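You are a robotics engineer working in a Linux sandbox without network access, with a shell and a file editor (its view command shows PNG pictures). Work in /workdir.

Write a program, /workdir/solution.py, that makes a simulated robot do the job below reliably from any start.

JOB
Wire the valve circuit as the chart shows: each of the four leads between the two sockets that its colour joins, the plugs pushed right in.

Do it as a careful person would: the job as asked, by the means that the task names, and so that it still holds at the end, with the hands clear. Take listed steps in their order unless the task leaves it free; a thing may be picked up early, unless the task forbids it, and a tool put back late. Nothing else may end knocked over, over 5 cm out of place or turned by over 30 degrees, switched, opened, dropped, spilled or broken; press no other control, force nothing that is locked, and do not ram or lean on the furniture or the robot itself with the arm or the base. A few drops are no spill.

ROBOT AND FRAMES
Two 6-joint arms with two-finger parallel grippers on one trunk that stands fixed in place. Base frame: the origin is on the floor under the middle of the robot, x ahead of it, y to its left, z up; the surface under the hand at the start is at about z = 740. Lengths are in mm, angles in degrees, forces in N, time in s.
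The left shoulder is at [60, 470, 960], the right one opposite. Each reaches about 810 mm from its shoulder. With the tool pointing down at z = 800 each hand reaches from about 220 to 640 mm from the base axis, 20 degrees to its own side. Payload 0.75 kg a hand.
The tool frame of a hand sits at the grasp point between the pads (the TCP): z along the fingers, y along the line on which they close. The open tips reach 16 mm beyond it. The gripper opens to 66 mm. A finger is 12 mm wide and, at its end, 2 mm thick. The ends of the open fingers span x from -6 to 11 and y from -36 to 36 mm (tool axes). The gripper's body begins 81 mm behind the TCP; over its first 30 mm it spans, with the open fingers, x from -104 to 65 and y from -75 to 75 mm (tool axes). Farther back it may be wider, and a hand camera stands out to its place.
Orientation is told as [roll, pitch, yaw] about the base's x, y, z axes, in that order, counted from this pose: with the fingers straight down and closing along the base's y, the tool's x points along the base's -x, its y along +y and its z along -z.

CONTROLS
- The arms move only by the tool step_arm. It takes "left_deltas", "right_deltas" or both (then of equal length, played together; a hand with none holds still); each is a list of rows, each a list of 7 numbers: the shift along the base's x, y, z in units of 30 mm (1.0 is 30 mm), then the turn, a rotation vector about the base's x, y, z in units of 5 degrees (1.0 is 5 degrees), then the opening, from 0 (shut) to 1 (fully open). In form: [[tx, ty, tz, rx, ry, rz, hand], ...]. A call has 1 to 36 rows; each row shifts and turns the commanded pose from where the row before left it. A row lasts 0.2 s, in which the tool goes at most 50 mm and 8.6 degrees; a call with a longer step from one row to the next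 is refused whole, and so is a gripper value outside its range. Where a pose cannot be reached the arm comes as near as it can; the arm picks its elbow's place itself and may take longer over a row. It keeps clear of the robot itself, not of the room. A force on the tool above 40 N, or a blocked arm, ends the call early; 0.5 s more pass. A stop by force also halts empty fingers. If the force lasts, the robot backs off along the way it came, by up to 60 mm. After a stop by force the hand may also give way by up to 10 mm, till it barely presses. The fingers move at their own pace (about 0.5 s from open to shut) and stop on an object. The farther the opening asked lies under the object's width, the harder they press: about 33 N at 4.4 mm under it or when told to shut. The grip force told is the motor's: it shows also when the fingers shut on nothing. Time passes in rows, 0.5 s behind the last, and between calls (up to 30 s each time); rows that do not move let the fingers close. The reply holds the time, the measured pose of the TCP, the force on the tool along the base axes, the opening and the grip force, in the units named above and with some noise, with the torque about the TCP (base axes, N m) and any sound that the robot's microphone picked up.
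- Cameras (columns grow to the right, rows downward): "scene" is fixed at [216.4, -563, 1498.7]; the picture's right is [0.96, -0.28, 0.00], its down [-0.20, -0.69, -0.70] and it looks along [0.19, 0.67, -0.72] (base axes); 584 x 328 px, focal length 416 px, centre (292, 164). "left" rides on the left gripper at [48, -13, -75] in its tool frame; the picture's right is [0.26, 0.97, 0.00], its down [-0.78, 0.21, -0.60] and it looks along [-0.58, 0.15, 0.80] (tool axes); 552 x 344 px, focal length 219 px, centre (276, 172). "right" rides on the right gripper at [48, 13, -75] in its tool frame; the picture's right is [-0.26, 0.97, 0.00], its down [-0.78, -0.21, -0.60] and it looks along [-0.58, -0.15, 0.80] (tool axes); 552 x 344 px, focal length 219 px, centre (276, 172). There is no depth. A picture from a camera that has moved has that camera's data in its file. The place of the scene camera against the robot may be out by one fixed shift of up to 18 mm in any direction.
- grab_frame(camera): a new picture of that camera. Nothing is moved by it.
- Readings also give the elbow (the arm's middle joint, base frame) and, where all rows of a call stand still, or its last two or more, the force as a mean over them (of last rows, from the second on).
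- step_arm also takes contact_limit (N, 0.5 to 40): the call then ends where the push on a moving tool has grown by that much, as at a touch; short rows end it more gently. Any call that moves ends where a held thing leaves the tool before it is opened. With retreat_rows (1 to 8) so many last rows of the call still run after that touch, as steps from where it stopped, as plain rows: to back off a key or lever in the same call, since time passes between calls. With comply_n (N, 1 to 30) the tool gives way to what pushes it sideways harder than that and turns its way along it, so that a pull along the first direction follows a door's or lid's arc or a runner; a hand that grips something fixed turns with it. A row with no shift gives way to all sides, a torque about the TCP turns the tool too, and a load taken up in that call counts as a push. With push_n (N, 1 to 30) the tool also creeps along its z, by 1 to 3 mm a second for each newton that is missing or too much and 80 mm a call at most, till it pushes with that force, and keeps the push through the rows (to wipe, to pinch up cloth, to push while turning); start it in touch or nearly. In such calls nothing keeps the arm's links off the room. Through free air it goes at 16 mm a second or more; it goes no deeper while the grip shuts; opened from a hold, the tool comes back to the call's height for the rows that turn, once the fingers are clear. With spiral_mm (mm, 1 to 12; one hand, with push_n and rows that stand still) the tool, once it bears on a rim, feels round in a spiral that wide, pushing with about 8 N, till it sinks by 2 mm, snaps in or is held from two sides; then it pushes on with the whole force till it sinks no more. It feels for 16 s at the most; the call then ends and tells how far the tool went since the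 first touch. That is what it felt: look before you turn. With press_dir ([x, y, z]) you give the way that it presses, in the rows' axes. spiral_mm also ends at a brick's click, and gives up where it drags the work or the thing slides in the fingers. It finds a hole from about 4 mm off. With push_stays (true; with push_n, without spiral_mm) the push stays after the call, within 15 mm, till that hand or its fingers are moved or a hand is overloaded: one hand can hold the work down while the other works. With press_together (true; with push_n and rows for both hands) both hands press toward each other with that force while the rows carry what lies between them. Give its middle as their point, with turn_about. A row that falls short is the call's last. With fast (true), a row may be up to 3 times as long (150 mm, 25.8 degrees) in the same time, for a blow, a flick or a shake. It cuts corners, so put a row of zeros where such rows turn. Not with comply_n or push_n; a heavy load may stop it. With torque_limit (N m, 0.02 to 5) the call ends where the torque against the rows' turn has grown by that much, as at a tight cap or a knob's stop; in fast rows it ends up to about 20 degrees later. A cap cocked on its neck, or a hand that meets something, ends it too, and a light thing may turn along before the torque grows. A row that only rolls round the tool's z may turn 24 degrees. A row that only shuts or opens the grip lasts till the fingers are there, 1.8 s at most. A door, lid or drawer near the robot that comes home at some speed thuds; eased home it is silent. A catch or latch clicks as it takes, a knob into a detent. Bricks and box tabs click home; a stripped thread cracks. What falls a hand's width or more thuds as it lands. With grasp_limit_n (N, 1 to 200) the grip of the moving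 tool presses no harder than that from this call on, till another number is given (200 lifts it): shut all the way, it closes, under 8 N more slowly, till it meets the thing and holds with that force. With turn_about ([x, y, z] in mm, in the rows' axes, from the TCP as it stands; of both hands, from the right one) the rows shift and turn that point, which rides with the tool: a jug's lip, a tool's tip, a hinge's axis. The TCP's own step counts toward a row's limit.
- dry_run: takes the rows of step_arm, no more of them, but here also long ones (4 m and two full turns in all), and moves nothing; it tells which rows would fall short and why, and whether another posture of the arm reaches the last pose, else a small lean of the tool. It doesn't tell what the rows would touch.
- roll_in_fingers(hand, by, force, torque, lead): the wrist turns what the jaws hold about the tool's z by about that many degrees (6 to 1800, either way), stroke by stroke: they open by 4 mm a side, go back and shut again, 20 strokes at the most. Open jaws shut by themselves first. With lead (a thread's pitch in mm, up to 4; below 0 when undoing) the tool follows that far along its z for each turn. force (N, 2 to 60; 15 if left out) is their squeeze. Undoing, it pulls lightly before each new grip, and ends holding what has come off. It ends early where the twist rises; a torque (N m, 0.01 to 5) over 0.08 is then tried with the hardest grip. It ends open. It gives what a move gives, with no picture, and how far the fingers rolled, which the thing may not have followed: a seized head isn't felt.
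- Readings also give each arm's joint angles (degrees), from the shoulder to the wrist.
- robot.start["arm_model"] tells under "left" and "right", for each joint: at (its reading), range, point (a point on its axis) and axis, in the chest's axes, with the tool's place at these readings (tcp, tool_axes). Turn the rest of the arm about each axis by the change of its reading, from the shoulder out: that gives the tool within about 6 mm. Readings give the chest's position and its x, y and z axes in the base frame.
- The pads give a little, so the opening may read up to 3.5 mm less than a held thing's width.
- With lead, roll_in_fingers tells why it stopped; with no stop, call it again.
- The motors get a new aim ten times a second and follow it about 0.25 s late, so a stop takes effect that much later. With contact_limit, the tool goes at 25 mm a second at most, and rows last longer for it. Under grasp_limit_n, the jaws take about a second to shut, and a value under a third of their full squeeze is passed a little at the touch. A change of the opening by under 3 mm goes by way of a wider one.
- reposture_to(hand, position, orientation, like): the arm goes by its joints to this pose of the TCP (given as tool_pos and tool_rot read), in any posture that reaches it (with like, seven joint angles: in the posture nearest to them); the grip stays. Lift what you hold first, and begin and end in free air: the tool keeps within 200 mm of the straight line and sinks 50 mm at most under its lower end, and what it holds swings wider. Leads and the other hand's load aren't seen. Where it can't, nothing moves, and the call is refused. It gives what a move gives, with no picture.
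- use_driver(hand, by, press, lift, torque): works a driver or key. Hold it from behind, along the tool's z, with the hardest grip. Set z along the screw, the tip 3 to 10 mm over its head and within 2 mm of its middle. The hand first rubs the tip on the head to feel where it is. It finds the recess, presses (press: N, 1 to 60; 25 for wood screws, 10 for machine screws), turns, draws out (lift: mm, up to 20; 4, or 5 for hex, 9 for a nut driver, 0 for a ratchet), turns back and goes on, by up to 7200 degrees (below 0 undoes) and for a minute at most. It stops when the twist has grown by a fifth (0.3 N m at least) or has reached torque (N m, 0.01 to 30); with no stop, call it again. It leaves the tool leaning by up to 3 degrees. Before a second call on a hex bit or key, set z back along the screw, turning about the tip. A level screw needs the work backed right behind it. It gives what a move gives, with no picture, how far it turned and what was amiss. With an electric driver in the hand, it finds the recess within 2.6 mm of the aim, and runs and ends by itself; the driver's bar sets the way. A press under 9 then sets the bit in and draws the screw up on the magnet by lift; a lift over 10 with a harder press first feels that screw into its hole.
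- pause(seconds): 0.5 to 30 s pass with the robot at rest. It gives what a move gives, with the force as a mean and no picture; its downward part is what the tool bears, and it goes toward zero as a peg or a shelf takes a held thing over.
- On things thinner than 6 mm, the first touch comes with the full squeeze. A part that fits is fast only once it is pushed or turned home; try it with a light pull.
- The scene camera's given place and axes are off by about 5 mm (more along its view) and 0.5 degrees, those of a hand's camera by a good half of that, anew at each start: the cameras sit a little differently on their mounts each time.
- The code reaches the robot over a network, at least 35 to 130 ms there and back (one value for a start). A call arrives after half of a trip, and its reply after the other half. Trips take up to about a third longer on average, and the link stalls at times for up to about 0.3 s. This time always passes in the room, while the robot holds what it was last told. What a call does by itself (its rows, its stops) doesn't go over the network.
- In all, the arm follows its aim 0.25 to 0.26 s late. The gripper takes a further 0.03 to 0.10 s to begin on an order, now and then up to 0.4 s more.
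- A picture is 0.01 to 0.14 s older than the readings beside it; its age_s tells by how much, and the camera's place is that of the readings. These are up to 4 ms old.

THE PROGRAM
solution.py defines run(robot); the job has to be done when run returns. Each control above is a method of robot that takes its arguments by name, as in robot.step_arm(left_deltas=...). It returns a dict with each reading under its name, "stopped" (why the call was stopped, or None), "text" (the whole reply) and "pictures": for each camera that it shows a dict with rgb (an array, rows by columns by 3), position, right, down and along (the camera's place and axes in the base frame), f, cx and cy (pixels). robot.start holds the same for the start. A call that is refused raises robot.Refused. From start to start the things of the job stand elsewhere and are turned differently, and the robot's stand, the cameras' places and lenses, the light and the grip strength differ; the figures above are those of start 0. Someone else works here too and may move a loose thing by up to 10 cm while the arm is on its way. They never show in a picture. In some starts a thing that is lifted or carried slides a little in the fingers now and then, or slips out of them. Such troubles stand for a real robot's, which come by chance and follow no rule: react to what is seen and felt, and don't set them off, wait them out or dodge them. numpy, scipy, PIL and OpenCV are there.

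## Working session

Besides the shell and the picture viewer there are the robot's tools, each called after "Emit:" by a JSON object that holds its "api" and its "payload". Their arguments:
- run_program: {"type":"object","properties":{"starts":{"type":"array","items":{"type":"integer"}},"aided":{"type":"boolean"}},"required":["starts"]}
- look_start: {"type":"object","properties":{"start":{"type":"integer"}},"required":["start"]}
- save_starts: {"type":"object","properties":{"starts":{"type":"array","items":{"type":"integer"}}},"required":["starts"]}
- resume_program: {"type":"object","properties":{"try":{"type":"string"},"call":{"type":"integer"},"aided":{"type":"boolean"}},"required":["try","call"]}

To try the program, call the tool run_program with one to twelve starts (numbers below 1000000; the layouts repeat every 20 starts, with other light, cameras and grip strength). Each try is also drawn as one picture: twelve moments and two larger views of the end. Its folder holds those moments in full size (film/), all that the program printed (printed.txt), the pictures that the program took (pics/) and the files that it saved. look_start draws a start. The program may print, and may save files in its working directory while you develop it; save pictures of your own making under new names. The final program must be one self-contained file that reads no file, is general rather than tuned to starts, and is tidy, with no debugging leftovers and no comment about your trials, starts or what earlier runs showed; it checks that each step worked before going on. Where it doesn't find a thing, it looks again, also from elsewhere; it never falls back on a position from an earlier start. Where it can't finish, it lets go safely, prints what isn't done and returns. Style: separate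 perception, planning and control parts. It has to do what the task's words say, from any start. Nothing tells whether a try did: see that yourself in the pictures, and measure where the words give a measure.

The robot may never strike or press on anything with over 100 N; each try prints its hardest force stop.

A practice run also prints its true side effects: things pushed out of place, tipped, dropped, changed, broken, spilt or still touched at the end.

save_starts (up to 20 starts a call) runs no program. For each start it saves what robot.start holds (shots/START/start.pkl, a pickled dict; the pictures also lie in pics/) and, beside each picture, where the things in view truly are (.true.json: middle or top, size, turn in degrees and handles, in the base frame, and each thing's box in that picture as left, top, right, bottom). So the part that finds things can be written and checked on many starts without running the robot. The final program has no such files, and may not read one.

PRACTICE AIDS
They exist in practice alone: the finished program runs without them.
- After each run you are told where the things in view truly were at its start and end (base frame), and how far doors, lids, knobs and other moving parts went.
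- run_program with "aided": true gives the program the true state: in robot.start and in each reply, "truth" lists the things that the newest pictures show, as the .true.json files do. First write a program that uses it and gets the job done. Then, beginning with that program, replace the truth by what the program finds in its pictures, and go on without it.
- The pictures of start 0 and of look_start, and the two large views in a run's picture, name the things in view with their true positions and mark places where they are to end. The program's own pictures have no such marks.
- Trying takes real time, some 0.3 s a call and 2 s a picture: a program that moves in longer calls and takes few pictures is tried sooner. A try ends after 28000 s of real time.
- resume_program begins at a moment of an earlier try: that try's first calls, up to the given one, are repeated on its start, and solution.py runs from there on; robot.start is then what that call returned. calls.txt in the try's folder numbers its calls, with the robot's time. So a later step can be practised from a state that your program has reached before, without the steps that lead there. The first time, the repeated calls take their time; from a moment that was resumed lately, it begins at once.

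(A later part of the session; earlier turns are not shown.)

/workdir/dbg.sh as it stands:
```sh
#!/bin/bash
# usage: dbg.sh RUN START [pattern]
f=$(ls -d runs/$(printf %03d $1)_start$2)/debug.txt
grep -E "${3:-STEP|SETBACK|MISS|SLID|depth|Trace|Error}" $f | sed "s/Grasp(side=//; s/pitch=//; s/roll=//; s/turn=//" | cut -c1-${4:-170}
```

```bash
cd /workdir && ls runs | tail -20 && ./dbg.sh 18 7 "STEP|SETBACK|MISS|PULL|CROSS|pinch|ORDER|Trace" 220
```

```text
007_start2
007_start9
008_start0
009_start0
010_start0
011_start0
012_start0
013_start0
014_start0
015_start0
016_start1
016_start2
016_start3
016_start4
017_start0
017_start4
018_start15
018_start24
018_start7
018_start9
[14 p5 t22] ORDER (red green blue black)
[16 p6 t24] STEP black [-149.8  207.7] 34 'left', -12.0, 0.0, 0.0) None 1.10 ([-90. 318.] 0)
[22 p9 t31] STEP black [-150.6  209.9] 34 'left', -12.0, 0.0, 0.0) None 1.10 ([-90. 318.] 0)
[24 p10 t34] CROSSED?
[26 p11 t36] SETBACK a lead lies across the black plug
[31 p12 t42] PULL black [-151.1  210.2] [-177.6  192.3] 34 'left', -12.0, 0.0, 0.0) 9.40 [-231.5  218.7] -26
[37 p13 t51] pinch 1.80 -0.60
[45 p15 t63] STEP black [-192.2  220.2] 14 'left', -12.0, 0.0, 0.0) None 1.10 ([-90. 318.] 0)
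[64 p20 t87] STEP black [-117.  181.] -45 'left', -12.0, 0.0, 0.0) None 1.20 ([-10. 310.] 0)
[83 p25 t112] STEP blue [-52.8 221.1] -73 'left', -20.0, 0.0, 0.0) None 1.10 ([-60. 262.] 0)
[105 p32 t142] STEP blue [-66.3 217.8] -60 'left', -12.0, 0.0, 0.0) None 1.10 ([-30. 270.] 0)
[125 p38 t168] STEP blue [-223.7  213.8] -111 'left', -12.0, 0.0, 0.0) None 2.70 ([-130.  262.] 25)
[142 p42 t194] STEP red [-86.8   6.9] -33 'left', -12.0, 0.0, 0.0) 0 0.30 None
[167 p48 t226] STEP red [-111.7  -32.9] -32 'left', -20.0, 0.0, 0.0) 2 0.40 None
[169 p49 t229] STEP red [-112.8  -30.9] -56 'left', -20.0, 0.0, 0.0) 2 0.30 None
[194 p55 t260] STEP green [ -63.1 -146. ] -19 'right', -12.0, 0.0, 0.0) 5 0.20 None
[221 p61 t296] STEP green [ -73.8 -196.4] -15 'right', -12.0, 0.0, 0.0) 6 0.00 None
[249 p68 t332] STEP blue [-118.1  266.6] 52 'left', -12.0, 0.0, 0.0) 7 1.00 ([-180.  -10.] 0)
[265 p72 t353] STEP blue [-26.1 268. ] 23 'left', -20.0, -10.0, 0.0) 3 1.40 None
[267 p73 t357] STEP blue [-41.5 264. ] 37 'left', -28.0, 0.0, 0.0) 3 1.40 None
[293 p79 t389] STEP blue [-176.3  -15.5] -42 'right', -12.0, 0.0, 0.0) 7 0.20 None
[320 p85 t426] STEP black [-41.2 309.4] 51 'left', -20.0, 0.0, 0.0) 4 2.20 None
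[325 p87 t435] STEP black [-132.1  195.3] 86 'left', -20.0, 0.0, 0.0) 4 2.20 None
[329 p89 t442] STEP black [-132.   195.5] 86 'left', -20.0, 0.0, 0.0) 4 2.20 None
[333 p91 t450] STEP black [-132.2  195.4] 86 'left', -20.0, 0.0, 0.0) 4 2.20 None
[337 p93 t457] STEP black [-132.2  195.4] 86 'left', -20.0, 0.0, 0.0) 4 2.20 None
[341 p95 t465] STEP black [-132.   195.4] 86 'left', -20.0, 0.0, 0.0) 4 2.20 None
[345 p97 t472] STEP black [-132.2  195.7] 86 'left', -20.0, 0.0, 0.0) 4 2.20 None
[349 p99 t480] STEP black [-132.4  194.7] 87 'left', -20.0, 0.0, 0.0) 4 2.20 None
[353 p101 t487] STEP black [-132.4  194.4] 86 'left', -20.0, 0.0, 0.0) 4 2.20 None
[357 p103 t495] STEP black [-132.2  194.6] 86 'left', -20.0, 0.0, 0.0) 4 2.20 None
[361 p105 t502] STEP black [-132.4  194.6] 86 'left', -20.0, 0.0, 0.0) 4 2.20 None
[365 p107 t510] STEP black [-132.1  194.2] 87 'left', -20.0, 0.0, 0.0) 4 2.20 None
[369 p109 t517] STEP black [-131.9  194.7] 86 'left', -20.0, 0.0, 0.0) 4 2.20 None
[373 p111 t525] STEP black [-131.9  194.6] 86 'left', -20.0, 0.0, 0.0) 4 2.20 None
[377 p113 t532] STEP black [-132.2  194.6] 87 'left', -20.0, 0.0, 0.0) 4 2.20 None
[381 p115 t540] STEP black [-132.1  194.3] 86 'left', -20.0, 0.0, 0.0) 4 2.20 None
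[385 p117 t548] STEP black [-132.3  194.7] 86 'left', -20.0, 0.0, 0.0) 4 2.20 None
[389 p119 t555] STEP black [-132.2  194.5] 87 'left', -20.0, 0.0, 0.0) 4 2.20 None
[393 p121 t563] STEP black [-132.2  194.4] 86 'left', -20.0, 0.0, 0.0) 4 2.20 None
[397 p123 t570] STEP black [-132.2  194.5] 86 'left', -20.0, 0.0, 0.0) 4 2.20 None
[401 p125 t578] STEP black [-132.3  194.5] 86 'left', -20.0, 0.0, 0.0) 4 2.20 None
[405 p127 t585] STEP black [-132.1  194.5] 86 'left', -20.0, 0.0, 0.0) 4 2.20 None
[409 p129 t593] STEP black [-132.3  194.5] 86 'left', -20.0, 0.0, 0.0) 4 2.20 None
[413 p131 t600] STEP black [-132.3  194.4] 86 'left', -20.0, 0.0, 0.0) 4 2.20 None
[417 p133 t608] STEP black [-132.5  194.7] 86 'left', -20.0, 0.0, 0.0) 4 2.20 None
[421 p135 t616] STEP black [-132.3  194.4] 86 'left', -20.0, 0.0, 0.0) 4 2.20 None
[425 p137 t623] STEP black [-132.6  194.5] 86 'left', -20.0, 0.0, 0.0) 4 2.20 None
[429 p139 t631] STEP black [-132.4  194.5] 86 'left', -20.0, 0.0, 0.0) 4 2.20 None
[433 p141 t638] STEP black [-132.2  194.5] 87 'left', -20.0, 0.0, 0.0) 4 2.20 None
[437 p143 t646] STEP black [-132.3  194.3] 87 'left', -20.0, 0.0, 0.0) 4 2.20 None
[441 p145 t653] STEP black [-132.1  194.4] 86 'left', -20.0, 0.0, 0.0) 4 2.20 None
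[445 p147 t661] STEP black [-132.3  194.6] 86 'left', -20.0, 0.0, 0.0) 4 2.20 None
[449 p149 t668] STEP black [-132.2  194.7] 87 'left', -20.0, 0.0, 0.0) 4 2.20 None
[453 p151 t676] STEP black [-132.3  194.6] 87 'left', -20.0, 0.0, 0.0) 4 2.20 None
```

```bash
cd /workdir && wc -l src/*.py && cat src/a_head.py src/b_geom.py src/f_plan.py
```

```text
   48 src/a_head.py
   71 src/b_geom.py
  243 src/c_vis.py
  280 src/d_plug.py
   55 src/d_seen.py
  118 src/e_model.py
  376 src/f_plan.py
  157 src/g_arm.py
  369 src/h_job.py
 1717 total
"""Wire the valve circuit: plug each lead into the two sockets that the chart gives for its colour.

The file has four parts: geometry, perception, planning and control. Lengths are in mm, angles in degrees.
Unless said otherwise, poses are in the rail's frame. It lies in the modules' fronts, in the middle of the
row of sockets, with x into the fronts, y to the left and z up.
"""
import contextlib
import itertools
from collections import Counter
from dataclasses import dataclass
from functools import cached_property

import cv2
import numpy as np
from scipy import ndimage
from scipy.linalg import block_diag
from scipy.optimize import nnls
from scipy.spatial import KDTree
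from scipy.spatial.transform import Rotation

# ======================================================================================
# Geometry
# ======================================================================================

SIDES = {"left": 1, "right": -1}
FULL_OPENING = 66.0
TOOL_DOWN = np.diag([-1.0, 1.0, -1.0])
# Sections through a finger, in the tool's frame: z, least and greatest x, least and greatest y outside the pad.
FINGER = ((16.0, -2.1, 7.8, 0.0, 1.8), (-29.6, -17.3, 17.0, 4.2, 21.8),
          (-43.0, -21.0, 24.0, 5.8, 35.0), (-55.0, -24.0, 20.0, 6.8, 35.0), (-81.0, -30.0, 12.0, 8.5, 26.0))
PAD = np.array([2.6, 0.0, 10.5])

TABLE_HEIGHT = 740.0    # in the base frame
TABLE_Z = -40.0
FORWARD, LEFT, UP = np.eye(3)
MODULE_Y = 124.0 * np.array([1.5, 0.5, -0.5, -1.5])
SOCKET_Y = (MODULE_Y[:, None] + 51.6 * np.array([0.5, -0.5])).ravel()
SOCKETS = np.column_stack([np.zeros(8), SOCKET_Y, np.zeros(8)])
SOCKET_RADIUS = 8.25
FACE_DEPTH, FACE_HALF_WIDTH, FACE_TOP, FACE_BOTTOM = 0.4, 54.4, 36.5, -32.3

# A plug's frame lies in the middle of its body, with x toward the pin. Parts are (x, radius) rings.
PLUG_RADIUS, BODY_END, PIN_LENGTH = 6.0, 16.0, 16.0
PIN_TIP = np.array([BODY_END + PIN_LENGTH, 0.0, 0.0])
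PLUG_BODY = ((-BODY_END, 5.2), (-15.2, 6.1), (15.0, PLUG_RADIUS), (BODY_END, 5.0))
PLUG_SLEEVE = ((-26.2, 2.6), (-BODY_END, 4.0))
LYING_Z, LEAD_Z = TABLE_Z + 6.5, TABLE_Z + 2.5    # of a plug and of its lead on the table
COLOURS = ("red", "black", "blue", "green")


def rotation(vector):
    """Matrix of a rotation vector."""
    return Rotation.from_rotvec(vector, degrees=True).as_matrix()


def rotation_vector(matrix):
    return Rotation.from_matrix(matrix).as_rotvec(degrees=True)


def unit(vectors):
    return vectors / np.maximum(np.linalg.norm(vectors, axis=-1, keepdims=True), 1e-9)


@dataclass(eq=False)
class Pose:
    R: np.ndarray
    p: np.ndarray

    def __matmul__(self, other):
        return Pose(self.R @ other.R, self.R @ other.p + self.p)

    def __call__(self, points):
        return np.asarray(points) @ self.R.T + self.p

    def inverse(self):
        return Pose(self.R.T, -self.R.T @ self.p)

    def shifted(self, offset):
        return Pose(self.R, self.p + offset)

    def moved(self, step):
        """Shifted by step[:3] and turned about its own origin by step[3:], in the outer axes."""
        return Pose(rotation(step[3:]) @ self.R, self.p + step[:3])

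    def step_to(self, other):
        return np.r_[other.p - self.p, rotation_vector(other.R @ self.R.T)]

    @property
    def heading(self):
        return np.degrees(np.arctan2(self.R[1, 0], self.R[0, 0]))


IDENTITY = Pose(np.eye(3), np.zeros(3))


def tool_pose(position, angles):
    """Pose of a tool from its place and [roll, pitch, yaw]."""
    return Pose(Rotation.from_euler("xyz", angles, degrees=True).as_matrix() @ TOOL_DOWN, np.array(position, float))


def finger_sections(opening):
    """Corners of the two fingers' sections in the tool's frame: (finger, section, corner, xyz)."""
    return np.array([[[(x, side * (opening / 2 + y), z) for x in (x0, x1) for y in (y0, y1)]
                      for z, x0, x1, y0, y1 in FINGER] for side in (1, -1)])


def plug_rings(part):
    angles = np.linspace(0, 2 * np.pi, 28, endpoint=False)
    return np.concatenate([np.column_stack([np.full(28, x), r * np.cos(angles), r * np.sin(angles)]) for x, r in part])


def lying_plug(x, y, yaw):
    """A plug on the table; with arrays for x and y, many at once."""
    return Pose(rotation([0, 0, yaw]), np.stack(np.broadcast_arrays(x, y, LYING_Z), axis=-1))


def plug_in_socket(socket, depth=PIN_LENGTH, roll=0.0):
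    """A plug in line with a socket, its pin that deep in it."""
    return Pose(rotation([roll, 0, 0]), SOCKETS[socket] + depth * FORWARD - PIN_TIP)


class Bench:
    """What is known of the wiring, the plugs on the table and those in the sockets."""

    def __init__(self):
        self.hues = np.zeros((4, 3))    # of the modules' fronts
        self.votes = Counter()          # (socket, colour), as read from the chart
        self.lying = []
        self.taken = set()

    def note_chart(self, view):
        hues = unit(face_colours(view.picture, view.camera) / view.ground)
        self.hues = np.where(np.isnan(hues), self.hues, hues)
        self.votes.update(read_chart(view, self.hues))

    @property
    def wiring(self):
        """Each socket's colour; None until the chart has shown two sockets for every lead."""
        wiring = {int(socket): colour for (socket, colour), _ in reversed(self.votes.most_common())}
        return wiring if Counter(wiring.values()) == Counter(2 * COLOURS) else None

    @property
    def all_found(self):
        return len(self.lying) + len(self.taken) == len(SOCKETS)

    def sockets(self, colour):
        """A lead's two sockets, from left to right."""
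        return sorted(socket for socket, wanted in self.wiring.items() if wanted == colour)

    def open_sockets(self, colour):
        return [socket for socket in self.sockets(colour) if socket not in self.taken]

    def plugs(self, colour):
        """A lead's lying plugs, from left to right."""
        return sorted((plug for plug in self.lying if plug.colour == colour), key=lambda plug: -plug.y)

    def forget(self, plug):
        self.lying = [other for other in self.lying if other is not plug]

    def note_plugs(self, view):
        """Bring the list of lying plugs up to date; returns those that this view shows."""
        wanted = {colour: len(self.open_sockets(colour)) if self.wiring else 2 for colour in COLOURS}
        seen = [plug for colour in COLOURS if wanted[colour] for plug in find_plugs(view, colour)
                if not self._in_socket(view, plug)]
        lying = []
        for colour in COLOURS:
            fresh = [plug for plug in seen if plug.colour == colour]
            missed = [old for old in self.plugs(colour) if all(old.distance(new) > 20 for new in fresh)]
            for old in missed:
                in_sight = view.shows(old.pose(np.outer([-35, -15, 0, 15, 25], FORWARD)))
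                old.likeness *= 0.4 if in_sight else 0.97
            plugs = [plug for plug in fresh + missed if plug.likeness > 0.2]
            lying += sorted(plugs, key=lambda plug: -plug.likeness)[:wanted[colour]]
        self.lying = lying
        debug('seen', [(p.colour, p.pose.p[:2].round(), round(p.pose.heading), round(float(p.likeness), 2)) for p in seen])
        return seen

    def find_again(self, plug, view):
        """The plug as a new view shows it, if it still lies as it did; else None."""
        for new in self.note_plugs(view):
            if new.colour == plug.colour and new.distance(plug) < 13 and abs(plug.pose.step_to(new.pose)[5]) < 12:
                return new
        self.forget(plug)
        return None

    def _in_socket(self, view, plug):
        """Whether what looks like a lying plug is one in a socket, on the same line of sight."""
        sight = unit(plug.pose.p - view.camera.p)
        return any(np.linalg.norm(np.cross(plug_in_socket(socket).p - view.camera.p, sight)) < 14
                   for socket in self.taken if self.wiring[socket] == plug.colour)


# ======================================================================================
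# Planning
# ======================================================================================

GRASP_OPENING, LOOK_OPENING = 20.0, 30.0
WIDEST_SPAN = 320.0    # between the plugs of a lead, before the one drags the other
BESIDE = 36.0          # how far a lying plug has to be from a lead that hangs from its socket
ROW_END = SOCKET_Y[0] + BESIDE


@dataclass
class Task:
    """Bring a plug to a socket; or else out of the way, to about the y aside."""
    plug: Plug
    socket: int = None
    aside: float = None


class Schedule:
    """Chooses the order of the leads and the next plug to move.

    A lead is never laid over plugs that are still to go in: these are first moved beyond an end of the row.
    """
    MOST_MOVES_ASIDE = 6    # for each lead

    def __init__(self, bench, planner):
        self.bench, self.planner = bench, planner
        self.moves_aside = Counter()
        self.order = min(itertools.permutations(COLOURS), key=self._cost)

    def _places(self, colour):
        return np.array([plug.y for plug in self.bench.plugs(colour)] or SOCKET_Y[self.bench.sockets(colour)])

    def _in_span(self, colour, places):
        """Whether a lead with its plugs at these y lies where the lead of this colour will hang."""
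        left, right = SOCKET_Y[self.bench.sockets(colour)]
        return places.min() < left + BESIDE and places.max() > right - BESIDE

    def _cost(self, order):
        """Of the moves aside that an order needs, of dragging leads far, and of changing hands among many leads."""
        cost = 0.0
        for k, colour in enumerate(order):
            places = self._places(colour)
            first = next((j for j in range(k) if self._in_span(order[j], places)), None)
            if first is not None:
                side = np.sign(places.mean())
                laid_over = sum(side * (self._places(other).mean() - places.mean()) > 0 for other in order[first:k])
                moved = side * np.maximum(side * places, ROW_END)
                cost += 10 * laid_over + np.sum((moved != places) + ((moved - places) / 250) ** 2)
                places = moved
            sockets = SOCKET_Y[self.bench.sockets(colour)][:len(places)]
            middle = np.array([self.planner.middle])
            crowd = sum(self._in_span(other, middle) for other in order[:k])
            cost += np.sum(((sockets - places) / 250) ** 2 + 0.7 * crowd * ((places - middle) * (sockets - middle) < 0))
        return cost

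    def _clearing(self, colour, waiting):
        """The first of the tasks that clear a lead's span, or None. The last lead goes first and farthest."""
        moves = []
        for other in reversed(waiting):
            places = self._places(other)
            if self._in_span(colour, places) and self.moves_aside[other] < self.MOST_MOVES_ASIDE:
                side = 1 if places.mean() > 0 else -1
                moves += [(plug, side) for plug in self.bench.plugs(other)[::side] if side * plug.y < ROW_END]
        if not moves:
            return None
        plug, side = moves[0]
        return Task(plug, aside=side * (ROW_END + 15 + 36 * sum(later == side for _, later in moves[1:])))

    def _trouble(self, task):
        """Cost of twisting or stretching the lead, or of burying its other plug."""
        plug, y = task.plug, SOCKET_Y[task.socket]
        mates = [other for other in self.bench.plugs(plug.colour) if other is not plug]
        if not mates:
            return abs(plug.y - y) / 300
        mate, mate_socket = mates[0], sum(self.bench.sockets(plug.colour)) - task.socket
        twisted = (plug.y - mate.y) * (y - SOCKET_Y[mate_socket]) < 0
        direct = self.planner.direct(plug, task.socket) is not None
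        end = y if direct else self.planner.middle
        passes = (plug.y - mate.y) * (end - mate.y) < 0
        twist = 2.0 if twisted else 3.5 * passes
        stretch = max(0.0, abs(end - mate.y) - WIDEST_SPAN) / 40
        return twist + stretch + (burial(task.socket, mate.pose) if direct else 0.8)

    def next_task(self):
        """What to do with which plug, or None if none is known to lie on the table."""
        colours = [colour for colour in self.order if self.bench.plugs(colour)]
        if not colours:
            return None
        colour, *waiting = colours
        tasks = [Task(plug, socket) for plug in self.bench.plugs(colour) for socket in self.bench.open_sockets(colour)]
        return self._clearing(colour, waiting) or min(tasks, key=self._trouble)


def burial(socket, plug):
    """How much a plug in the socket, and the lead that hangs from it, would hinder taking a lying plug."""
    x, y, _ = np.moveaxis(plug.p - SOCKETS[socket], -1, 0)
    return np.maximum(0.0, 1 - np.abs(y) / 45) * np.interp(x, [-220, -110, -70], [4.0, 6.0, 12.0])


@dataclass
class Grasp:
    """How a hand takes a lying plug. A negative pitch leans it back; turn 180 takes the plug the other way round."""
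    side: str
    pitch: float
    roll: float = 0.0
    turn: float = 0.0

    def tool(self, plug):
        """The tool's pose with the pads beside the plug's middle and the fingertips on the table."""
        lean = rotation([0, 0, plug.heading + self.turn]) @ rotation([self.roll, 0, 0]) @ rotation([0, self.pitch, 0])
        tool = Pose(lean @ TOOL_DOWN, plug.p - lean @ TOOL_DOWN @ PAD)
        return tool.shifted(tool.R[:, 2] * -tip_height(tool, GRASP_OPENING) / tool.R[2, 2])

    @cached_property
    def held(self):
        """The plug's pose in the tool's frame."""
        plug = lying_plug(0.0, 0.0, 0.0)
        return between_pads(self.tool(plug), plug)


@dataclass
class Step:
    """Take a plug and put it into a socket, or else lay it down on a spot."""
    cost: float
    plug: Plug
    grasp: Grasp
    socket: int = None
    spot: Pose = None


def tip_height(tool, opening):
    return tool(finger_sections(opening)[:, 0].reshape(-1, 3))[:, 2].min() - TABLE_Z


def between_pads(tool, plug):
    """The plug's pose in the tool's frame once the pads have centred and aligned it."""
    held = tool.inverse() @ plug
    axis = unit(held.R[:, 0] * [1, 0, 1])
    across = LEFT * -np.sign(axis[0])
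    return Pose(np.column_stack([axis, across, np.cross(axis, across)]), held.p * [1, 0, 1])


def hand_points(opening):
    """Points on the fingers and on the gripper's body, in the tool's frame."""
    sections = finger_sections(opening)
    fingers = [sections[:, :-1] + share * np.diff(sections, axis=1) for share in np.arange(0, 1, 0.125)]
    body = itertools.product(np.linspace(-104, 65, 9), np.linspace(-75, 75, 7), [-81.0])
    return np.vstack([np.reshape(fingers, (-1, 3)), list(body)])


class Planner:
    """Chooses the hand for a task, how it leans, and where it lays a plug down."""
    PITCHES = {-12.0: 0.0, -20.0: 0.3, -4.0: 0.5, -28.0: 1.2, 12.0: 2.0}    # with their costs
    DEAREST_DIRECT = 4.5
    # Boxes round the modules, their fittings and the chart: least and greatest corner.
    FIXED = [[[0, -243, TABLE_Z], [90, 243, FACE_TOP]], [[14, -243, 0], [90, 243, 62]],
             [[150, -330, 0], [330, 330, 270]]]
    # The bare table that a lying plug needs round these places on its axis.
    FOOTPRINT = np.array([(-40, 5), (-30, 6), (-20, 10), (-10, 18), (0, 20), (10, 18), (21, 10), (32, 8)], float).T

    def __init__(self, calibration, bench):
        self.calibration, self.bench = calibration, bench

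    @property
    def middle(self):
        """The y before the robot, where a plug can change hands."""
        return self.calibration.rail.inverse()([400.0, 0.0, 0.0])[1]

    def clearance(self, points):
        plugs = [[SOCKETS[socket] - [44, 6, 6], SOCKETS[socket] + [0, 6, 6]] for socket in self.bench.taken]
        least, greatest = np.array(self.FIXED + plugs).transpose(1, 0, 2)[:, :, None]
        return np.linalg.norm(np.maximum(np.maximum(least - points, points - greatest), 0), axis=2).min()

    def strain(self, side, tool):
        """Cost of stretching the arm to a pose; infinite where it is too short."""
        arm = self.calibration.kinematics[side]
        spare = arm.length - np.linalg.norm(self.calibration.rail(tool(arm.wrist)) - arm.shoulder, axis=-1)
        return np.where(spare > 16.0, (np.maximum(0.0, 75.0 - spare) / 40.0) ** 2, np.inf)

    def allows(self, side, tool, opening):
        """Whether the arm and the things on the table allow a pose."""
        if np.isinf(self.strain(side, tool)) or self.clearance(tool(hand_points(opening))) < 2.0:
            return False
        arm = self.calibration.kinematics[side]
        q = arm.solve(self.calibration.rail @ tool, arm.zero)
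        return q is not None and all(q > arm.limits[:, 0] + 9) and all(q < arm.limits[:, 1] - [9, 3, 9, 9, 9, 9])

    def _cheapest(self, side, options, opening):
        """Of (cost, tool pose, choice), the cheapest allowed as (cost, choice)."""
        options = [(cost + self.strain(side, tool), tool, choice) for cost, tool, choice in options]
        for cost, tool, choice in sorted(options, key=lambda option: option[0]):
            if self.allows(side, tool, opening):
                return cost, choice
        return np.inf, None

    def grasps(self, plug, turn=0.0):
        """The best grasp for each hand and pitch that work, as (cost, grasp), the cheapest first."""
        found = []
        for side, (pitch, cost) in itertools.product(SIDES, self.PITCHES.items()):
            grasps = [Grasp(side, pitch, roll, turn) for roll in (0.0, 10.0, -10.0, 18.0, -18.0)]
            options = [(cost + (grasp.roll / 11) ** 2, grasp.tool(plug), grasp) for grasp in grasps]
            found.append(self._cheapest(side, options, GRASP_OPENING))
        return sorted((option for option in found if option[1]), key=lambda option: option[0])

    def roll_for(self, side, held, socket):
        """How far to lean the hand sideways at a socket, with the cost."""
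        return self._cheapest(side, [((roll / 22) ** 2, plug_in_socket(socket, roll=roll) @ held.inverse(), roll)
                                     for roll in np.arange(-30.0, 31.0, 10.0)], LOOK_OPENING)

    def direct(self, plug, socket):
        """The cheapest step in which one hand takes a plug to a socket, or None."""
        steps = [Step(cost + self.roll_for(grasp.side, grasp.held, socket)[0], plug, grasp, socket)
                 for cost, grasp in self.grasps(plug.pose)]
        return min((step for step in steps if step.cost < self.DEAREST_DIRECT), key=lambda step: step.cost, default=None)

    def crowding(self, spots, plug, room):
        """Cost of laying a plug on spots among the other plugs and the leads."""
        along, needed = self.FOOTPRINT
        bare = np.array([room(spots(x * FORWARD)) / radius for x, radius in zip(along, needed)]).min(axis=0)
        cost = np.interp(bare, [0.0, 0.6, 1.0, 1.8], [12.0, 5.0, 1.0, 0.0])
        cost = cost + sum(burial(socket, spots) for socket in self.bench.taken)
        mates = [other.pose for other in self.bench.plugs(plug.colour) if other is not plug]
        mates += [plug_in_socket(socket) for socket in self.bench.sockets(plug.colour) if socket in self.bench.taken]
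        for mate in mates:
            span = np.linalg.norm(spots(-60 * FORWARD) - mate(-60 * FORWARD), axis=-1)
            cost = cost + np.maximum(0.0, span - WIDEST_SPAN) / 40
            cost = cost + 1.5 * ((spots.p[..., 1] - mate.p[1]) * (plug.y - mate.p[1]) < 0)
        return cost

    def _unsuited(self, spots, task):
        """Cost of spots for what a task wants of them."""
        x, y, _ = spots.p.T
        if task.socket is None:
            beyond = np.sign(task.aside) * y > ROW_END + 10
            return np.where(beyond, np.abs(y - task.aside) / 60 + np.abs(x + 90) / 150, np.inf)
        onward = np.inf
        for side in SIDES:
            held = Grasp(side, -20.0).held
            onward = np.minimum(onward, self.roll_for(side, held, task.socket)[0] + self.strain(side, spots @ held.inverse()))
        cost = onward + np.abs(x + 110) / 150
        for other in set(self.bench.open_sockets(task.plug.colour)) - {task.socket}:
            cost += burial(other, spots) + 1.5 * ((y - SOCKET_Y[other]) * (SOCKET_Y[task.socket] - SOCKET_Y[other]) < 0)
        return cost

    def _spot_for(self, task, grasp, room):
        """Where to lay the plug down with this grasp, with the cost."""
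        x, y = np.mgrid[-230:21:10.0, -370:371:8.0].reshape(2, -1)
        options = []
        for yaw in (-60, 60) if grasp.turn else (-25, 0, 25):
            spots = lying_plug(x, y, yaw)
            costs = (self.strain(grasp.side, spots @ grasp.held.inverse()) + self.crowding(spots, task.plug, room)
                     + self._unsuited(spots, task) + np.abs(y - task.plug.y) / 500 + abs(yaw) / 100)
            options += [(costs[k], lying_plug(x[k], y[k], yaw)) for k in np.argsort(costs)[:12] if np.isfinite(costs[k])]
        for cost, spot in sorted(options, key=lambda option: option[0]):
            if self.allows(grasp.side, spot @ grasp.held.inverse(), LOOK_OPENING) and (
                    task.socket is None or self.direct(Plug(task.plug.colour, spot, 1.0), task.socket)):
                return cost, spot
        return np.inf, None

    def shift(self, task, room):
        """The step that lays a plug out of the way, or where a hand can take it to its socket; or None."""
        for turn in (0.0, 180.0):
            steps = [Step(cost + more, task.plug, grasp, spot=spot) for cost, grasp in self.grasps(task.plug.pose, turn)[:3]
                     for more, spot in [self._spot_for(task, grasp, room)] if spot]
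            if steps:
                return min(steps, key=lambda step: step.cost)
        return None

    def swing(self, step):
        """A tool pose high behind the spot, at which the lead's loop hangs clear of the other leads; or None."""
        spans = [np.linalg.norm(mate.pose.p - step.spot.p) for mate in self.bench.plugs(step.plug.colour)]
        high = (step.spot @ step.grasp.held.inverse()).shifted(210 * UP - 50 * FORWARD)
        return high if spans and max(spans) < 160 and self.allows(step.grasp.side, high, LOOK_OPENING) else None

    def pull(self, plug, room):
        """The step that draws a plug to a free place by its lead, which it grasps as if a plug lay there; or None."""
        steps = []
        for k, place in list(enumerate(room.lead))[2::3]:
            length = 22.0 + 5 * k
            bare = min(room(place(np.outer([-12, 0, 12], LEFT)))) / 8
            effort = np.interp(bare, [0.0, 1.0], [8.0, 0.0]) + length / 40
            for cost, grasp in (self.grasps(place) or self.grasps(place, 180.0))[:1]:
                for swing, distance in itertools.product(range(-60, 61, 20), range(60, 141, 20)):
                    heading = place.heading + swing
                    end = lying_plug(*lying_plug(*place.p[:2], heading)(-distance * FORWARD)[:2], heading)
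                    trailing = Pose(end.R, end(length * FORWARD)[None])
                    more = (self.strain(grasp.side, grasp.tool(end)) + self.crowding(trailing, plug, room)[0]
                            + abs(swing) / 80 + abs(end.heading) / 80 + distance / 150 + 20 * (end.p[0] < -300))
                    steps.append(Step(effort + cost + more, Plug(plug.colour, place, 1.0), grasp, spot=end))
        return next((step for step in sorted(steps, key=lambda step: step.cost)[:60]
                     if self.allows(step.grasp.side, step.grasp.tool(step.spot), LOOK_OPENING)), None)

    def way(self, start, goal, opening, held=None):
        """Poses that lead from start to goal above the plugs, the leads and the modules."""
        points = hand_points(opening)
        points = points if held is None else np.vstack([points, held(np.outer([-26, 0, 32], FORWARD))])
        for height in (45.0, 70.0, 100.0):
            first, last = (pose.shifted(UP * max(0.0, height - pose.p[2])) for pose in (start, goal))
            step = first.step_to(last)
            if all(self.clearance(first.moved(step * share)(points)) > 10 for share in np.linspace(0, 1, 12)):
                break
        return [first] * int(first.p[2] > start.p[2] + 3) + [last] * int(last.p[2] > goal.p[2] + 3) + [goal]
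```

```bash
cd /workdir && cat src/h_job.py src/d_seen.py
```

```text
class Wiring:
    """The job: look, then take one plug after the other to its socket, then check them all."""
    MOST_STEPS, MOST_SEARCHES, MOST_PULLS = 50, 3, 3
    HOVER = 45.0
    SEATED = PIN_LENGTH - 1.5
    # Where to try the pin, (y, z) from where the socket should be.
    TRIES = ((0.0, 0.0), (0.0, 0.0), (0.0, -2.0), (0.0, 2.0), (2.0, 0.0), (-2.0, 0.0))

    def __init__(self, robot):
        chest = Pose(np.transpose(robot.start["chest axes"]), np.array(robot.start["chest position"]))
        self.calibration = Calibration({side: Kinematics(robot.start["arm_model"][side], chest) for side in SIDES})
        self.arms = {side: Arm(robot, side, self.calibration) for side in SIDES}
        self.bench = Bench()
        self.planner = Planner(self.calibration, self.bench)
        self.schedule = None
        self.arm = self.arms["left"]    # the one that may be over the table
        self.held = None                # the plug's pose in its tool's frame
        self.origin = None              # the tool's pose where it took that plug
        self.pulls = Counter()
        self.searches = 0               # in a row that did not find every plug

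    # ---- moving and looking

    def from_base(self, position, angles):
        return self.calibration.rail.inverse() @ tool_pose(position, angles)

    def travel(self, goal, opening=None):
        widest = max(self.arm.opening, opening or 0.0)
        self.arm.go(*self.planner.way(self.arm.tool, goal, widest, self.held), opening=opening)

    def park(self):
        self.travel(self.from_base([280, SIDES[self.arm.side] * 380, 1000], [0, 0, 0]))

    def use(self, side):
        if side != self.arm.side:
            self.park()
            self.arm = self.arms[side]

    def look(self):
        return self.arm.look(self.bench.taken)

    def view_from(self, x, y, z, pitch, side=None):
        """Look with open fingers from a place, or from as near to it as a hand gets."""
        side = side or ("left" if y > self.planner.middle else "right")
        pose = tool_pose([x, y, z], [0, pitch, 0])
        while self.planner.strain(side, pose) > 1.5:
            pose = pose.shifted(10 * SIDES[side] * LEFT - 5 * FORWARD)
        self.use(side)
        self.travel(pose, FULL_OPENING)
        return self.look()

    def view_over(self, x, y, side=None):
        """Look straight down on a part of the table."""
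        return self.view_from(min(x, -70.0), np.clip(y, -320, 320), 150, 10, side)

    def survey(self):
        """Find the rail with each hand's camera, then read the chart."""
        for side in ("right", "left"):
            sign = SIDES[side]
            self.use(side)
            for x, y, z, yaw in ((290, 30, 935, -10), (260, -20, 910, -20), (300, 150, 930, 0), (240, 40, 960, -10)):
                self.travel(self.from_base([x, sign * y, z], [0, -50, sign * yaw]), FULL_OPENING)
                view = self.look()
                if view.on_rail:
                    break
            else:
                raise Failure(f"the {side} camera does not find the modules")
            self.bench.note_chart(view)
            self.bench.note_plugs(view)
            self.bench.note_chart(self.view_from(-130, sign * 80, 80, -50, side))
            self.bench.note_plugs(self.view_from(-190, sign * 170, 90, -15, side))
        for y in (70, 140, 210, 0, -70, -140, -210):
            if self.bench.wiring is None:
                self.bench.note_chart(self.view_from(-120, y, 90, -55))
        if self.bench.wiring is None:
            raise Failure("the chart cannot be read")
        debug('wiring', sorted(self.bench.wiring.items()), self.calibration.state)

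    def search(self):
        """Look over the table until every plug that is still to go in has been found."""
        sign, shift = SIDES[self.arm.side], 30 * self.searches
        places = ((-170, 260, 90, -12), (-180, 60, 90, -12), (-90, 130, 150, 10), (-290, 150, 110, -5))
        for way, (x, y, z, pitch) in itertools.product((sign, -sign), places):
            if not self.bench.all_found:
                self.bench.note_plugs(self.view_from(x, way * (y + shift), z, pitch))
        self.searches = 0 if self.bench.all_found else self.searches + 1

    # ---- taking and laying down

    @property
    def holds_plug(self):
        return 10.0 < self.arm.opening < 13.2

    def pick(self, plug, grasp):
        """Take up a lying plug and lift it; False if it does not lie as planned."""
        self.use(grasp.side)
        arm, hover = self.arm, grasp.tool(plug.pose).shifted(self.HOVER * UP)
        self.travel(hover, LOOK_OPENING)
        view = self.look()
        plug = self.bench.find_again(plug, view)
        if plug is None:
            return False
        if self.pulls[plug.colour] < self.MOST_PULLS and is_crossed(view, plug):
            debug('CROSSED?')
            if is_crossed(self.view_over(*plug.pose.p[:2], arm.side), plug):
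                raise Hindered(f"a lead lies across the {plug.colour} plug")
            self.travel(hover, LOOK_OPENING)
        arm.steer(grasp.tool(plug.pose).shifted(25 * UP), PAD, -UP)
        pose = refit_plug(self.look(), plug.colour, plug.pose, LYING_SPREAD)
        if pose is None:
            raise Hindered(f"the {plug.colour} plug does not show under the hand")
        arm.steer(grasp.tool(pose).shifted(13 * UP), PAD, -UP, opening=GRASP_OPENING)
        arm.steer(grasp.tool(pose).shifted(-4 * UP), PAD, -UP, learn=0.0)
        view = self.look()
        debug('tips', tip_height(view.tool, arm.opening), grasp.tool(pose).step_to(arm.tool))
        if tip_height(view.tool, arm.opening) > 4.5:
            raise Hindered(f"the fingers do not get down beside the {plug.colour} plug")
        pose = refit_plug(view, plug.colour, pose, LYING_SPREAD / 4) or pose
        arm.set_opening(0.0)
        debug('shut', arm.opening)
        if not self.holds_plug:
            raise Hindered(f"the fingers do not close on the {plug.colour} plug alone")
        self.held, self.origin = between_pads(view.tool, lying_plug(*pose.p[:2], pose.heading)), view.tool
        self.bench.forget(plug)
        arm.go(arm.tool.shifted(15 * UP - 8 * FORWARD), stride=15.0)
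        return True

    def set_down(self, goal):
        """Carry the plug until the tool has this pose on the table, and let go of it."""
        goal = goal.shifted(UP * max(0.0, -tip_height(goal, 2 * PLUG_RADIUS)))
        self.travel(goal.shifted(20 * UP))
        for height in (8, -3):
            self.arm.steer(goal.shifted(height * UP), PAD, -UP, learn=0.0)
        self.let_go()

    def let_go(self):
        """Open the fingers and draw them off the plug."""
        self.arm.relax()
        self.arm.set_opening(LOOK_OPENING)
        self.held = self.origin = None
        tool = self.arm.tool
        self.arm.go(tool.shifted(-22 * tool.R[:, 2] - 3 * FORWARD), tool.shifted(50 * UP - 30 * FORWARD), stride=15.0)

    def pull_free(self, plug):
        """Draw a plug that cannot be taken where it lies to a free place, by its lead."""
        self.pulls[plug.colour] += 1
        view = self.view_over(*plug.pose.p[:2])
        plug = self.bench.find_again(plug, view) or plug
        step = self.planner.pull(plug, Room(view, plug))
        if step is None:
            raise Setback(f"the {plug.colour} lead cannot be got at")
        debug('PULL', plug.colour, plug.pose.p[:2], step.plug.pose.p[:2], round(step.plug.pose.heading), step.grasp, round(step.cost, 1), step.spot.p[:2], round(step.spot.heading))
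        self.use(step.grasp.side)
        start, end = step.grasp.tool(step.plug.pose), step.grasp.tool(step.spot)
        self.travel(start.shifted(self.HOVER * UP), GRASP_OPENING + 4)
        self.look()
        for height, learn in ((25, 0.5), (12, 0.5), (-4, 0.0)):
            self.arm.steer(start.shifted(height * UP), PAD, -UP, learn)
        self.arm.set_opening(0.0)
        debug('pinch', self.arm.opening, tip_height(self.arm.tool, 0.0))
        self.bench.forget(plug)
        way = start.step_to(end)
        self.arm.go(*(start.moved(share * way).shifted(height * UP) for share, height in ((0.35, 40), (0.65, 40), (1, 6))),
                    stride=12.0)
        self.let_go()
        self.bench.note_plugs(self.view_over(*(step.spot.p[:2] + plug.pose.p[:2]) / 2, self.arm.side))

    # ---- plugging in

    def check_held(self, colour):
        """Look whether the plug is still in the fingers, and how it sits there."""
        held = fit_held_plug(self.look(), colour, self.held) if self.arm.opening > 9.0 else None
        if held is None:
            raise Setback(f"the {colour} plug does not sit in the fingers")
        self.held = held

    def pin(self, socket):
        """Where the held plug's tip is from the socket's mouth."""
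        return (self.arm.tool @ self.held)(PIN_TIP) - SOCKETS[socket]

    def push_home(self, socket):
        """Push ever harder while the pin goes in; False if it only bears on the front or skids over it."""
        tip, before = self.held(PIN_TIP), -np.inf
        for force in (6, 10, 13, 16, 19, 22, 25):
            depth = self.pin(socket)[0]
            self.arm.press(tip, FORWARD, force, 2.0 if depth < 3 else np.clip(PIN_LENGTH - depth, 0.0, 8.0))
            depth, *aside = self.pin(socket)
            debug('press', force, self.pin(socket))
            if depth < (0.9 if force < 10 else 3.0) or np.linalg.norm(aside) > 5.0:
                return False
            if force >= 13 and self.SEATED < depth < before + 0.7:
                break
            before = depth
        return True

    def insert(self, socket, colour):
        arm = self.arm
        roll = self.planner.roll_for(arm.side, self.held, socket)[1] or 0.0

        def goal(depth, offset=(0.0, 0.0)):
            return plug_in_socket(socket, depth, roll).shifted(np.r_[0.0, offset]) @ self.held.inverse()

        self.travel(goal(-45))
        self.check_held(colour)
        for offset in self.TRIES:
            arm.go(goal(-22, offset))
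            self.check_held(colour)
            tip = self.held(PIN_TIP)
            for depth in (-14, -8, -4, -3, -2):
                arm.steer(goal(depth, offset), tip, FORWARD)
                debug('steer', depth, self.pin(socket))
                if depth >= -4 and np.linalg.norm(self.pin(socket)[1:] - offset) < 0.9:
                    break
            arm.steer(goal(2, offset), tip, FORWARD, learn=0.0)
            debug('touch', self.pin(socket))
            if self.push_home(socket):
                self.bench.taken.add(socket)
                self.let_go()
                return
            debug('MISS')
            self.back_off()
        raise Setback(f"the {colour} plug does not find its socket")

    def back_off(self):
        self.arm.relax()
        self.arm.go(self.arm.tool.shifted(-35 * FORWARD), stride=12.0)

    def push_again(self, socket, depth):
        """Take hold of a plug that is not right in and push it home."""
        held = Grasp(self.arm.side, -20.0).held.shifted([-3.0, 0.0, -3.0])
        side = min(SIDES, key=lambda hand: self.planner.roll_for(hand, held, socket)[0])
        roll = self.planner.roll_for(side, held, socket)[1] or 0.0
        goal = plug_in_socket(socket, depth, roll) @ held.inverse()
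        down = goal.R[:, 2]
        self.use(side)
        self.travel(goal.shifted(-self.HOVER * down), LOOK_OPENING)
        self.look()
        for height in (25, 12, 0):
            self.arm.steer(goal.shifted(-height * down), PAD, down)
        self.arm.set_opening(0.0)
        if self.holds_plug:
            self.held = between_pads(self.arm.tool, plug_in_socket(socket, depth))
            self.push_home(socket)
        self.let_go()

    def secure(self, socket, view):
        """See that the socket's plug is right in, looking again and pushing again as needed."""
        colour = self.bench.wiring[socket]
        others = (self.view_from(x, SOCKET_Y[socket] + y, 55, -15) for x, y in ((-45, 0), (-65, 20), (-65, -20), (-45, 0)))
        for view in itertools.chain([view], others):
            depth = plug_depth(view, colour, socket) if view.on_rail else None
            debug('depth', socket, colour, depth)
            if depth is not None and depth > self.SEATED:
                return
            if depth is not None:
                self.push_again(socket, depth)
        if depth is None:
            self.bench.taken.discard(socket)
        raise Setback(f"the {colour} plug is not seen right in its socket")

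    def inspect(self):
        """Look at all the plugs once more."""
        for module in sorted(range(len(MODULE_Y)), key=lambda m: -SIDES[self.arm.side] * MODULE_Y[m]):
            view = self.view_from(-45, MODULE_Y[module], 60, -18)
            self.secure(2 * module, view)
            self.secure(2 * module + 1, view)

    # ---- the whole job

    def choose(self):
        """The next task and the step for it, if there is one. A plug is laid down only where the table was seen bare."""
        task, view = self.schedule.next_task(), None
        while task is not None:
            step = None if task.socket is None else self.planner.direct(task.plug, task.socket)
            if step is not None:
                return task, step
            if view is not None:
                return task, self.planner.shift(task, Room(view, task.plug))
            side = "left" if task.plug.y > self.planner.middle else "right"
            if task.socket is None:
                view = self.view_over(-100, task.aside, side)
            else:
                view = self.view_over(-140, np.median([task.plug.y, self.planner.middle, SOCKET_Y[task.socket]]), side)
            self.bench.note_plugs(view)
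            task = self.schedule.next_task()
        return None, None

    def do(self, task, step):
        colour = step.plug.colour
        debug('STEP', colour, step.plug.pose.p[:2], round(step.plug.pose.heading), step.grasp, task.socket, round(step.cost, 1), step.spot and (step.spot.p[:2], round(step.spot.heading)))
        if not self.pick(step.plug, step.grasp):
            return
        if step.spot is None:
            self.insert(step.socket, colour)
            view = self.look()
            self.bench.note_plugs(view)
            self.secure(step.socket, view)
        else:
            swing = self.planner.swing(step) if task.socket is None else None
            if swing is not None:
                self.travel(swing)
            self.set_down(step.spot @ self.held.inverse())
            self.bench.lying.append(Plug(colour, step.spot, 0.5))
            self.bench.note_plugs(self.look())

    def advance(self):
        """Bring one plug nearer to its socket."""
        if not self.bench.all_found and (self.searches == 0 or not self.bench.lying):
            if self.searches == self.MOST_SEARCHES:
                raise Failure("a plug is not to be found")
            self.search()
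        if self.schedule is None:
            self.schedule = Schedule(self.bench, self.planner)
            debug('ORDER', self.schedule.order)
        task, step = self.choose()
        if task is None:
            return
        self.schedule.moves_aside[task.plug.colour] += task.socket is None
        if step is None:
            return self.pull_free(task.plug)
        try:
            self.do(task, step)
        except Hindered as reason:
            print(f"Setback: {reason}.")
            self.let_go()
            self.pull_free(step.plug)

    def recover(self):
        """After a setback: lay back what the hand still holds, or else just open it and draw back."""
        origin, self.origin = self.origin, None
        if origin is not None and self.arm.opening > 3.0:
            if (self.arm.tool @ self.held)(PIN_TIP)[0] > -15:
                self.back_off()
            self.set_down(origin)
        else:
            self.let_go()
        self.bench.note_plugs(self.look())

    def run(self):
        self.survey()
        upset = False
        for _ in range(self.MOST_STEPS):
            try:
                if upset:
                    self.recover()
                    upset = False
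                if len(self.bench.taken) == len(SOCKETS):
                    return self.inspect()
                self.advance()
            except Setback as reason:
                print(f"Setback: {reason}.")
                upset = True
        raise Failure("too many setbacks")


def run(robot):
    job = Wiring(robot)
    try:
        job.run()
        print("All eight plugs are right in.")
    except (Failure, Setback, robot.Refused) as reason:
        print(f"Giving up: {reason}. Sockets without a plug, counted from the left:",
              [socket + 1 for socket in range(len(SOCKETS)) if socket not in job.bench.taken])
        with contextlib.suppress(Setback, robot.Refused):
            job.recover()
    with contextlib.suppress(Setback, robot.Refused):
        job.park()


def trace_lead(view, plug):
    """Poses along a lying plug's lead, 5 mm apart from its sleeve on, as far as it shows. Their x points to the plug."""
    own = cv2.GaussianBlur(view.shares[plug.colour], (0, 0), 0.8)
    bends = np.arange(-15.0, 15.1, 1.5)
    place, heading = plug.pose(-22 * FORWARD), plug.pose.heading
    poses, unseen = [], 0
    while len(poses) < 24 and unseen < 4:
        poses.append(lying_plug(*place[:2], heading))
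        angles = np.radians(heading + np.outer(bends, np.arange(0.5, 5)))
        arcs = place - 5 * np.cumsum(np.stack([np.cos(angles), np.sin(angles), 0 * angles], axis=-1), axis=1)
        arcs[..., 2] = LEAD_Z
        score = view.sample(arcs, own).mean(axis=1) - 0.004 * np.abs(bends)
        best = score.argmax()
        unseen = unseen + 1 if score[best] < 0.25 else 0
        place, heading = arcs[best, 0], heading + bends[best]
    return poses[:max(3, len(poses) - unseen)]


def is_crossed(view, plug):
    """Whether a lead shows across a lying plug."""
    def shows_along(first, last, y, colours):
        line = plug.pose(np.outer(np.arange(first, last), FORWARD) + y * LEFT)
        return np.sum(np.max([view.sample(line, view.shares[name]) for name in colours], axis=0) > 0.55) >= 2

    foreign = [name for name in COLOURS if name != plug.colour]
    return shows_along(-20, 10, 0, foreign) or all(shows_along(-16, 33, y, COLOURS) for y in (-11, 11))


class Room:
    """How much bare table there is round each place, in a view from above, with one plug and its lead left out."""
    CORNER, CELL, SHAPE = np.array([-360.0, -420.0]), 2.0, (240, 420)

    def __init__(self, view, plug):
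        self.lead = trace_lead(view, plug)
        places = self.CORNER + self.CELL * np.moveaxis(np.indices(self.SHAPE), 0, -1)
        points = np.dstack([places, np.full(self.SHAPE, LEAD_Z)])
        on_plug = self._near(view, points, plug.pose(np.outer(np.arange(-24, 33, 2), FORWARD)), 10.0)
        on_lead = self._near(view, points, np.array([pose.p for pose in self.lead]), 8.0)
        blocked = ~on_bench(points) | ~view.picture.shows(view.picture.project(view.camera, points))
        for name, share in view.shares.items():
            own = on_plug | on_lead if name == plug.colour else on_plug & (name == "black")
            blocked |= (view.sample(points, share) > 0.35) & ~own
        self.room = self.CELL * ndimage.distance_transform_edt(~blocked)

    @staticmethod
    def _near(view, points, spine, radius):
        """Which points of the table lie near the spine, as the camera sees it."""
        spine = view.picture.on_level(view.camera, view.picture.project(view.camera, spine), LEAD_Z)
        return KDTree(spine).query(points, distance_upper_bound=radius)[0] < radius

    def __call__(self, points):
        cells = (points[..., :2] - self.CORNER) / self.CELL
        return ndimage.map_coordinates(self.room, np.moveaxis(cells, -1, 0), order=1)
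```

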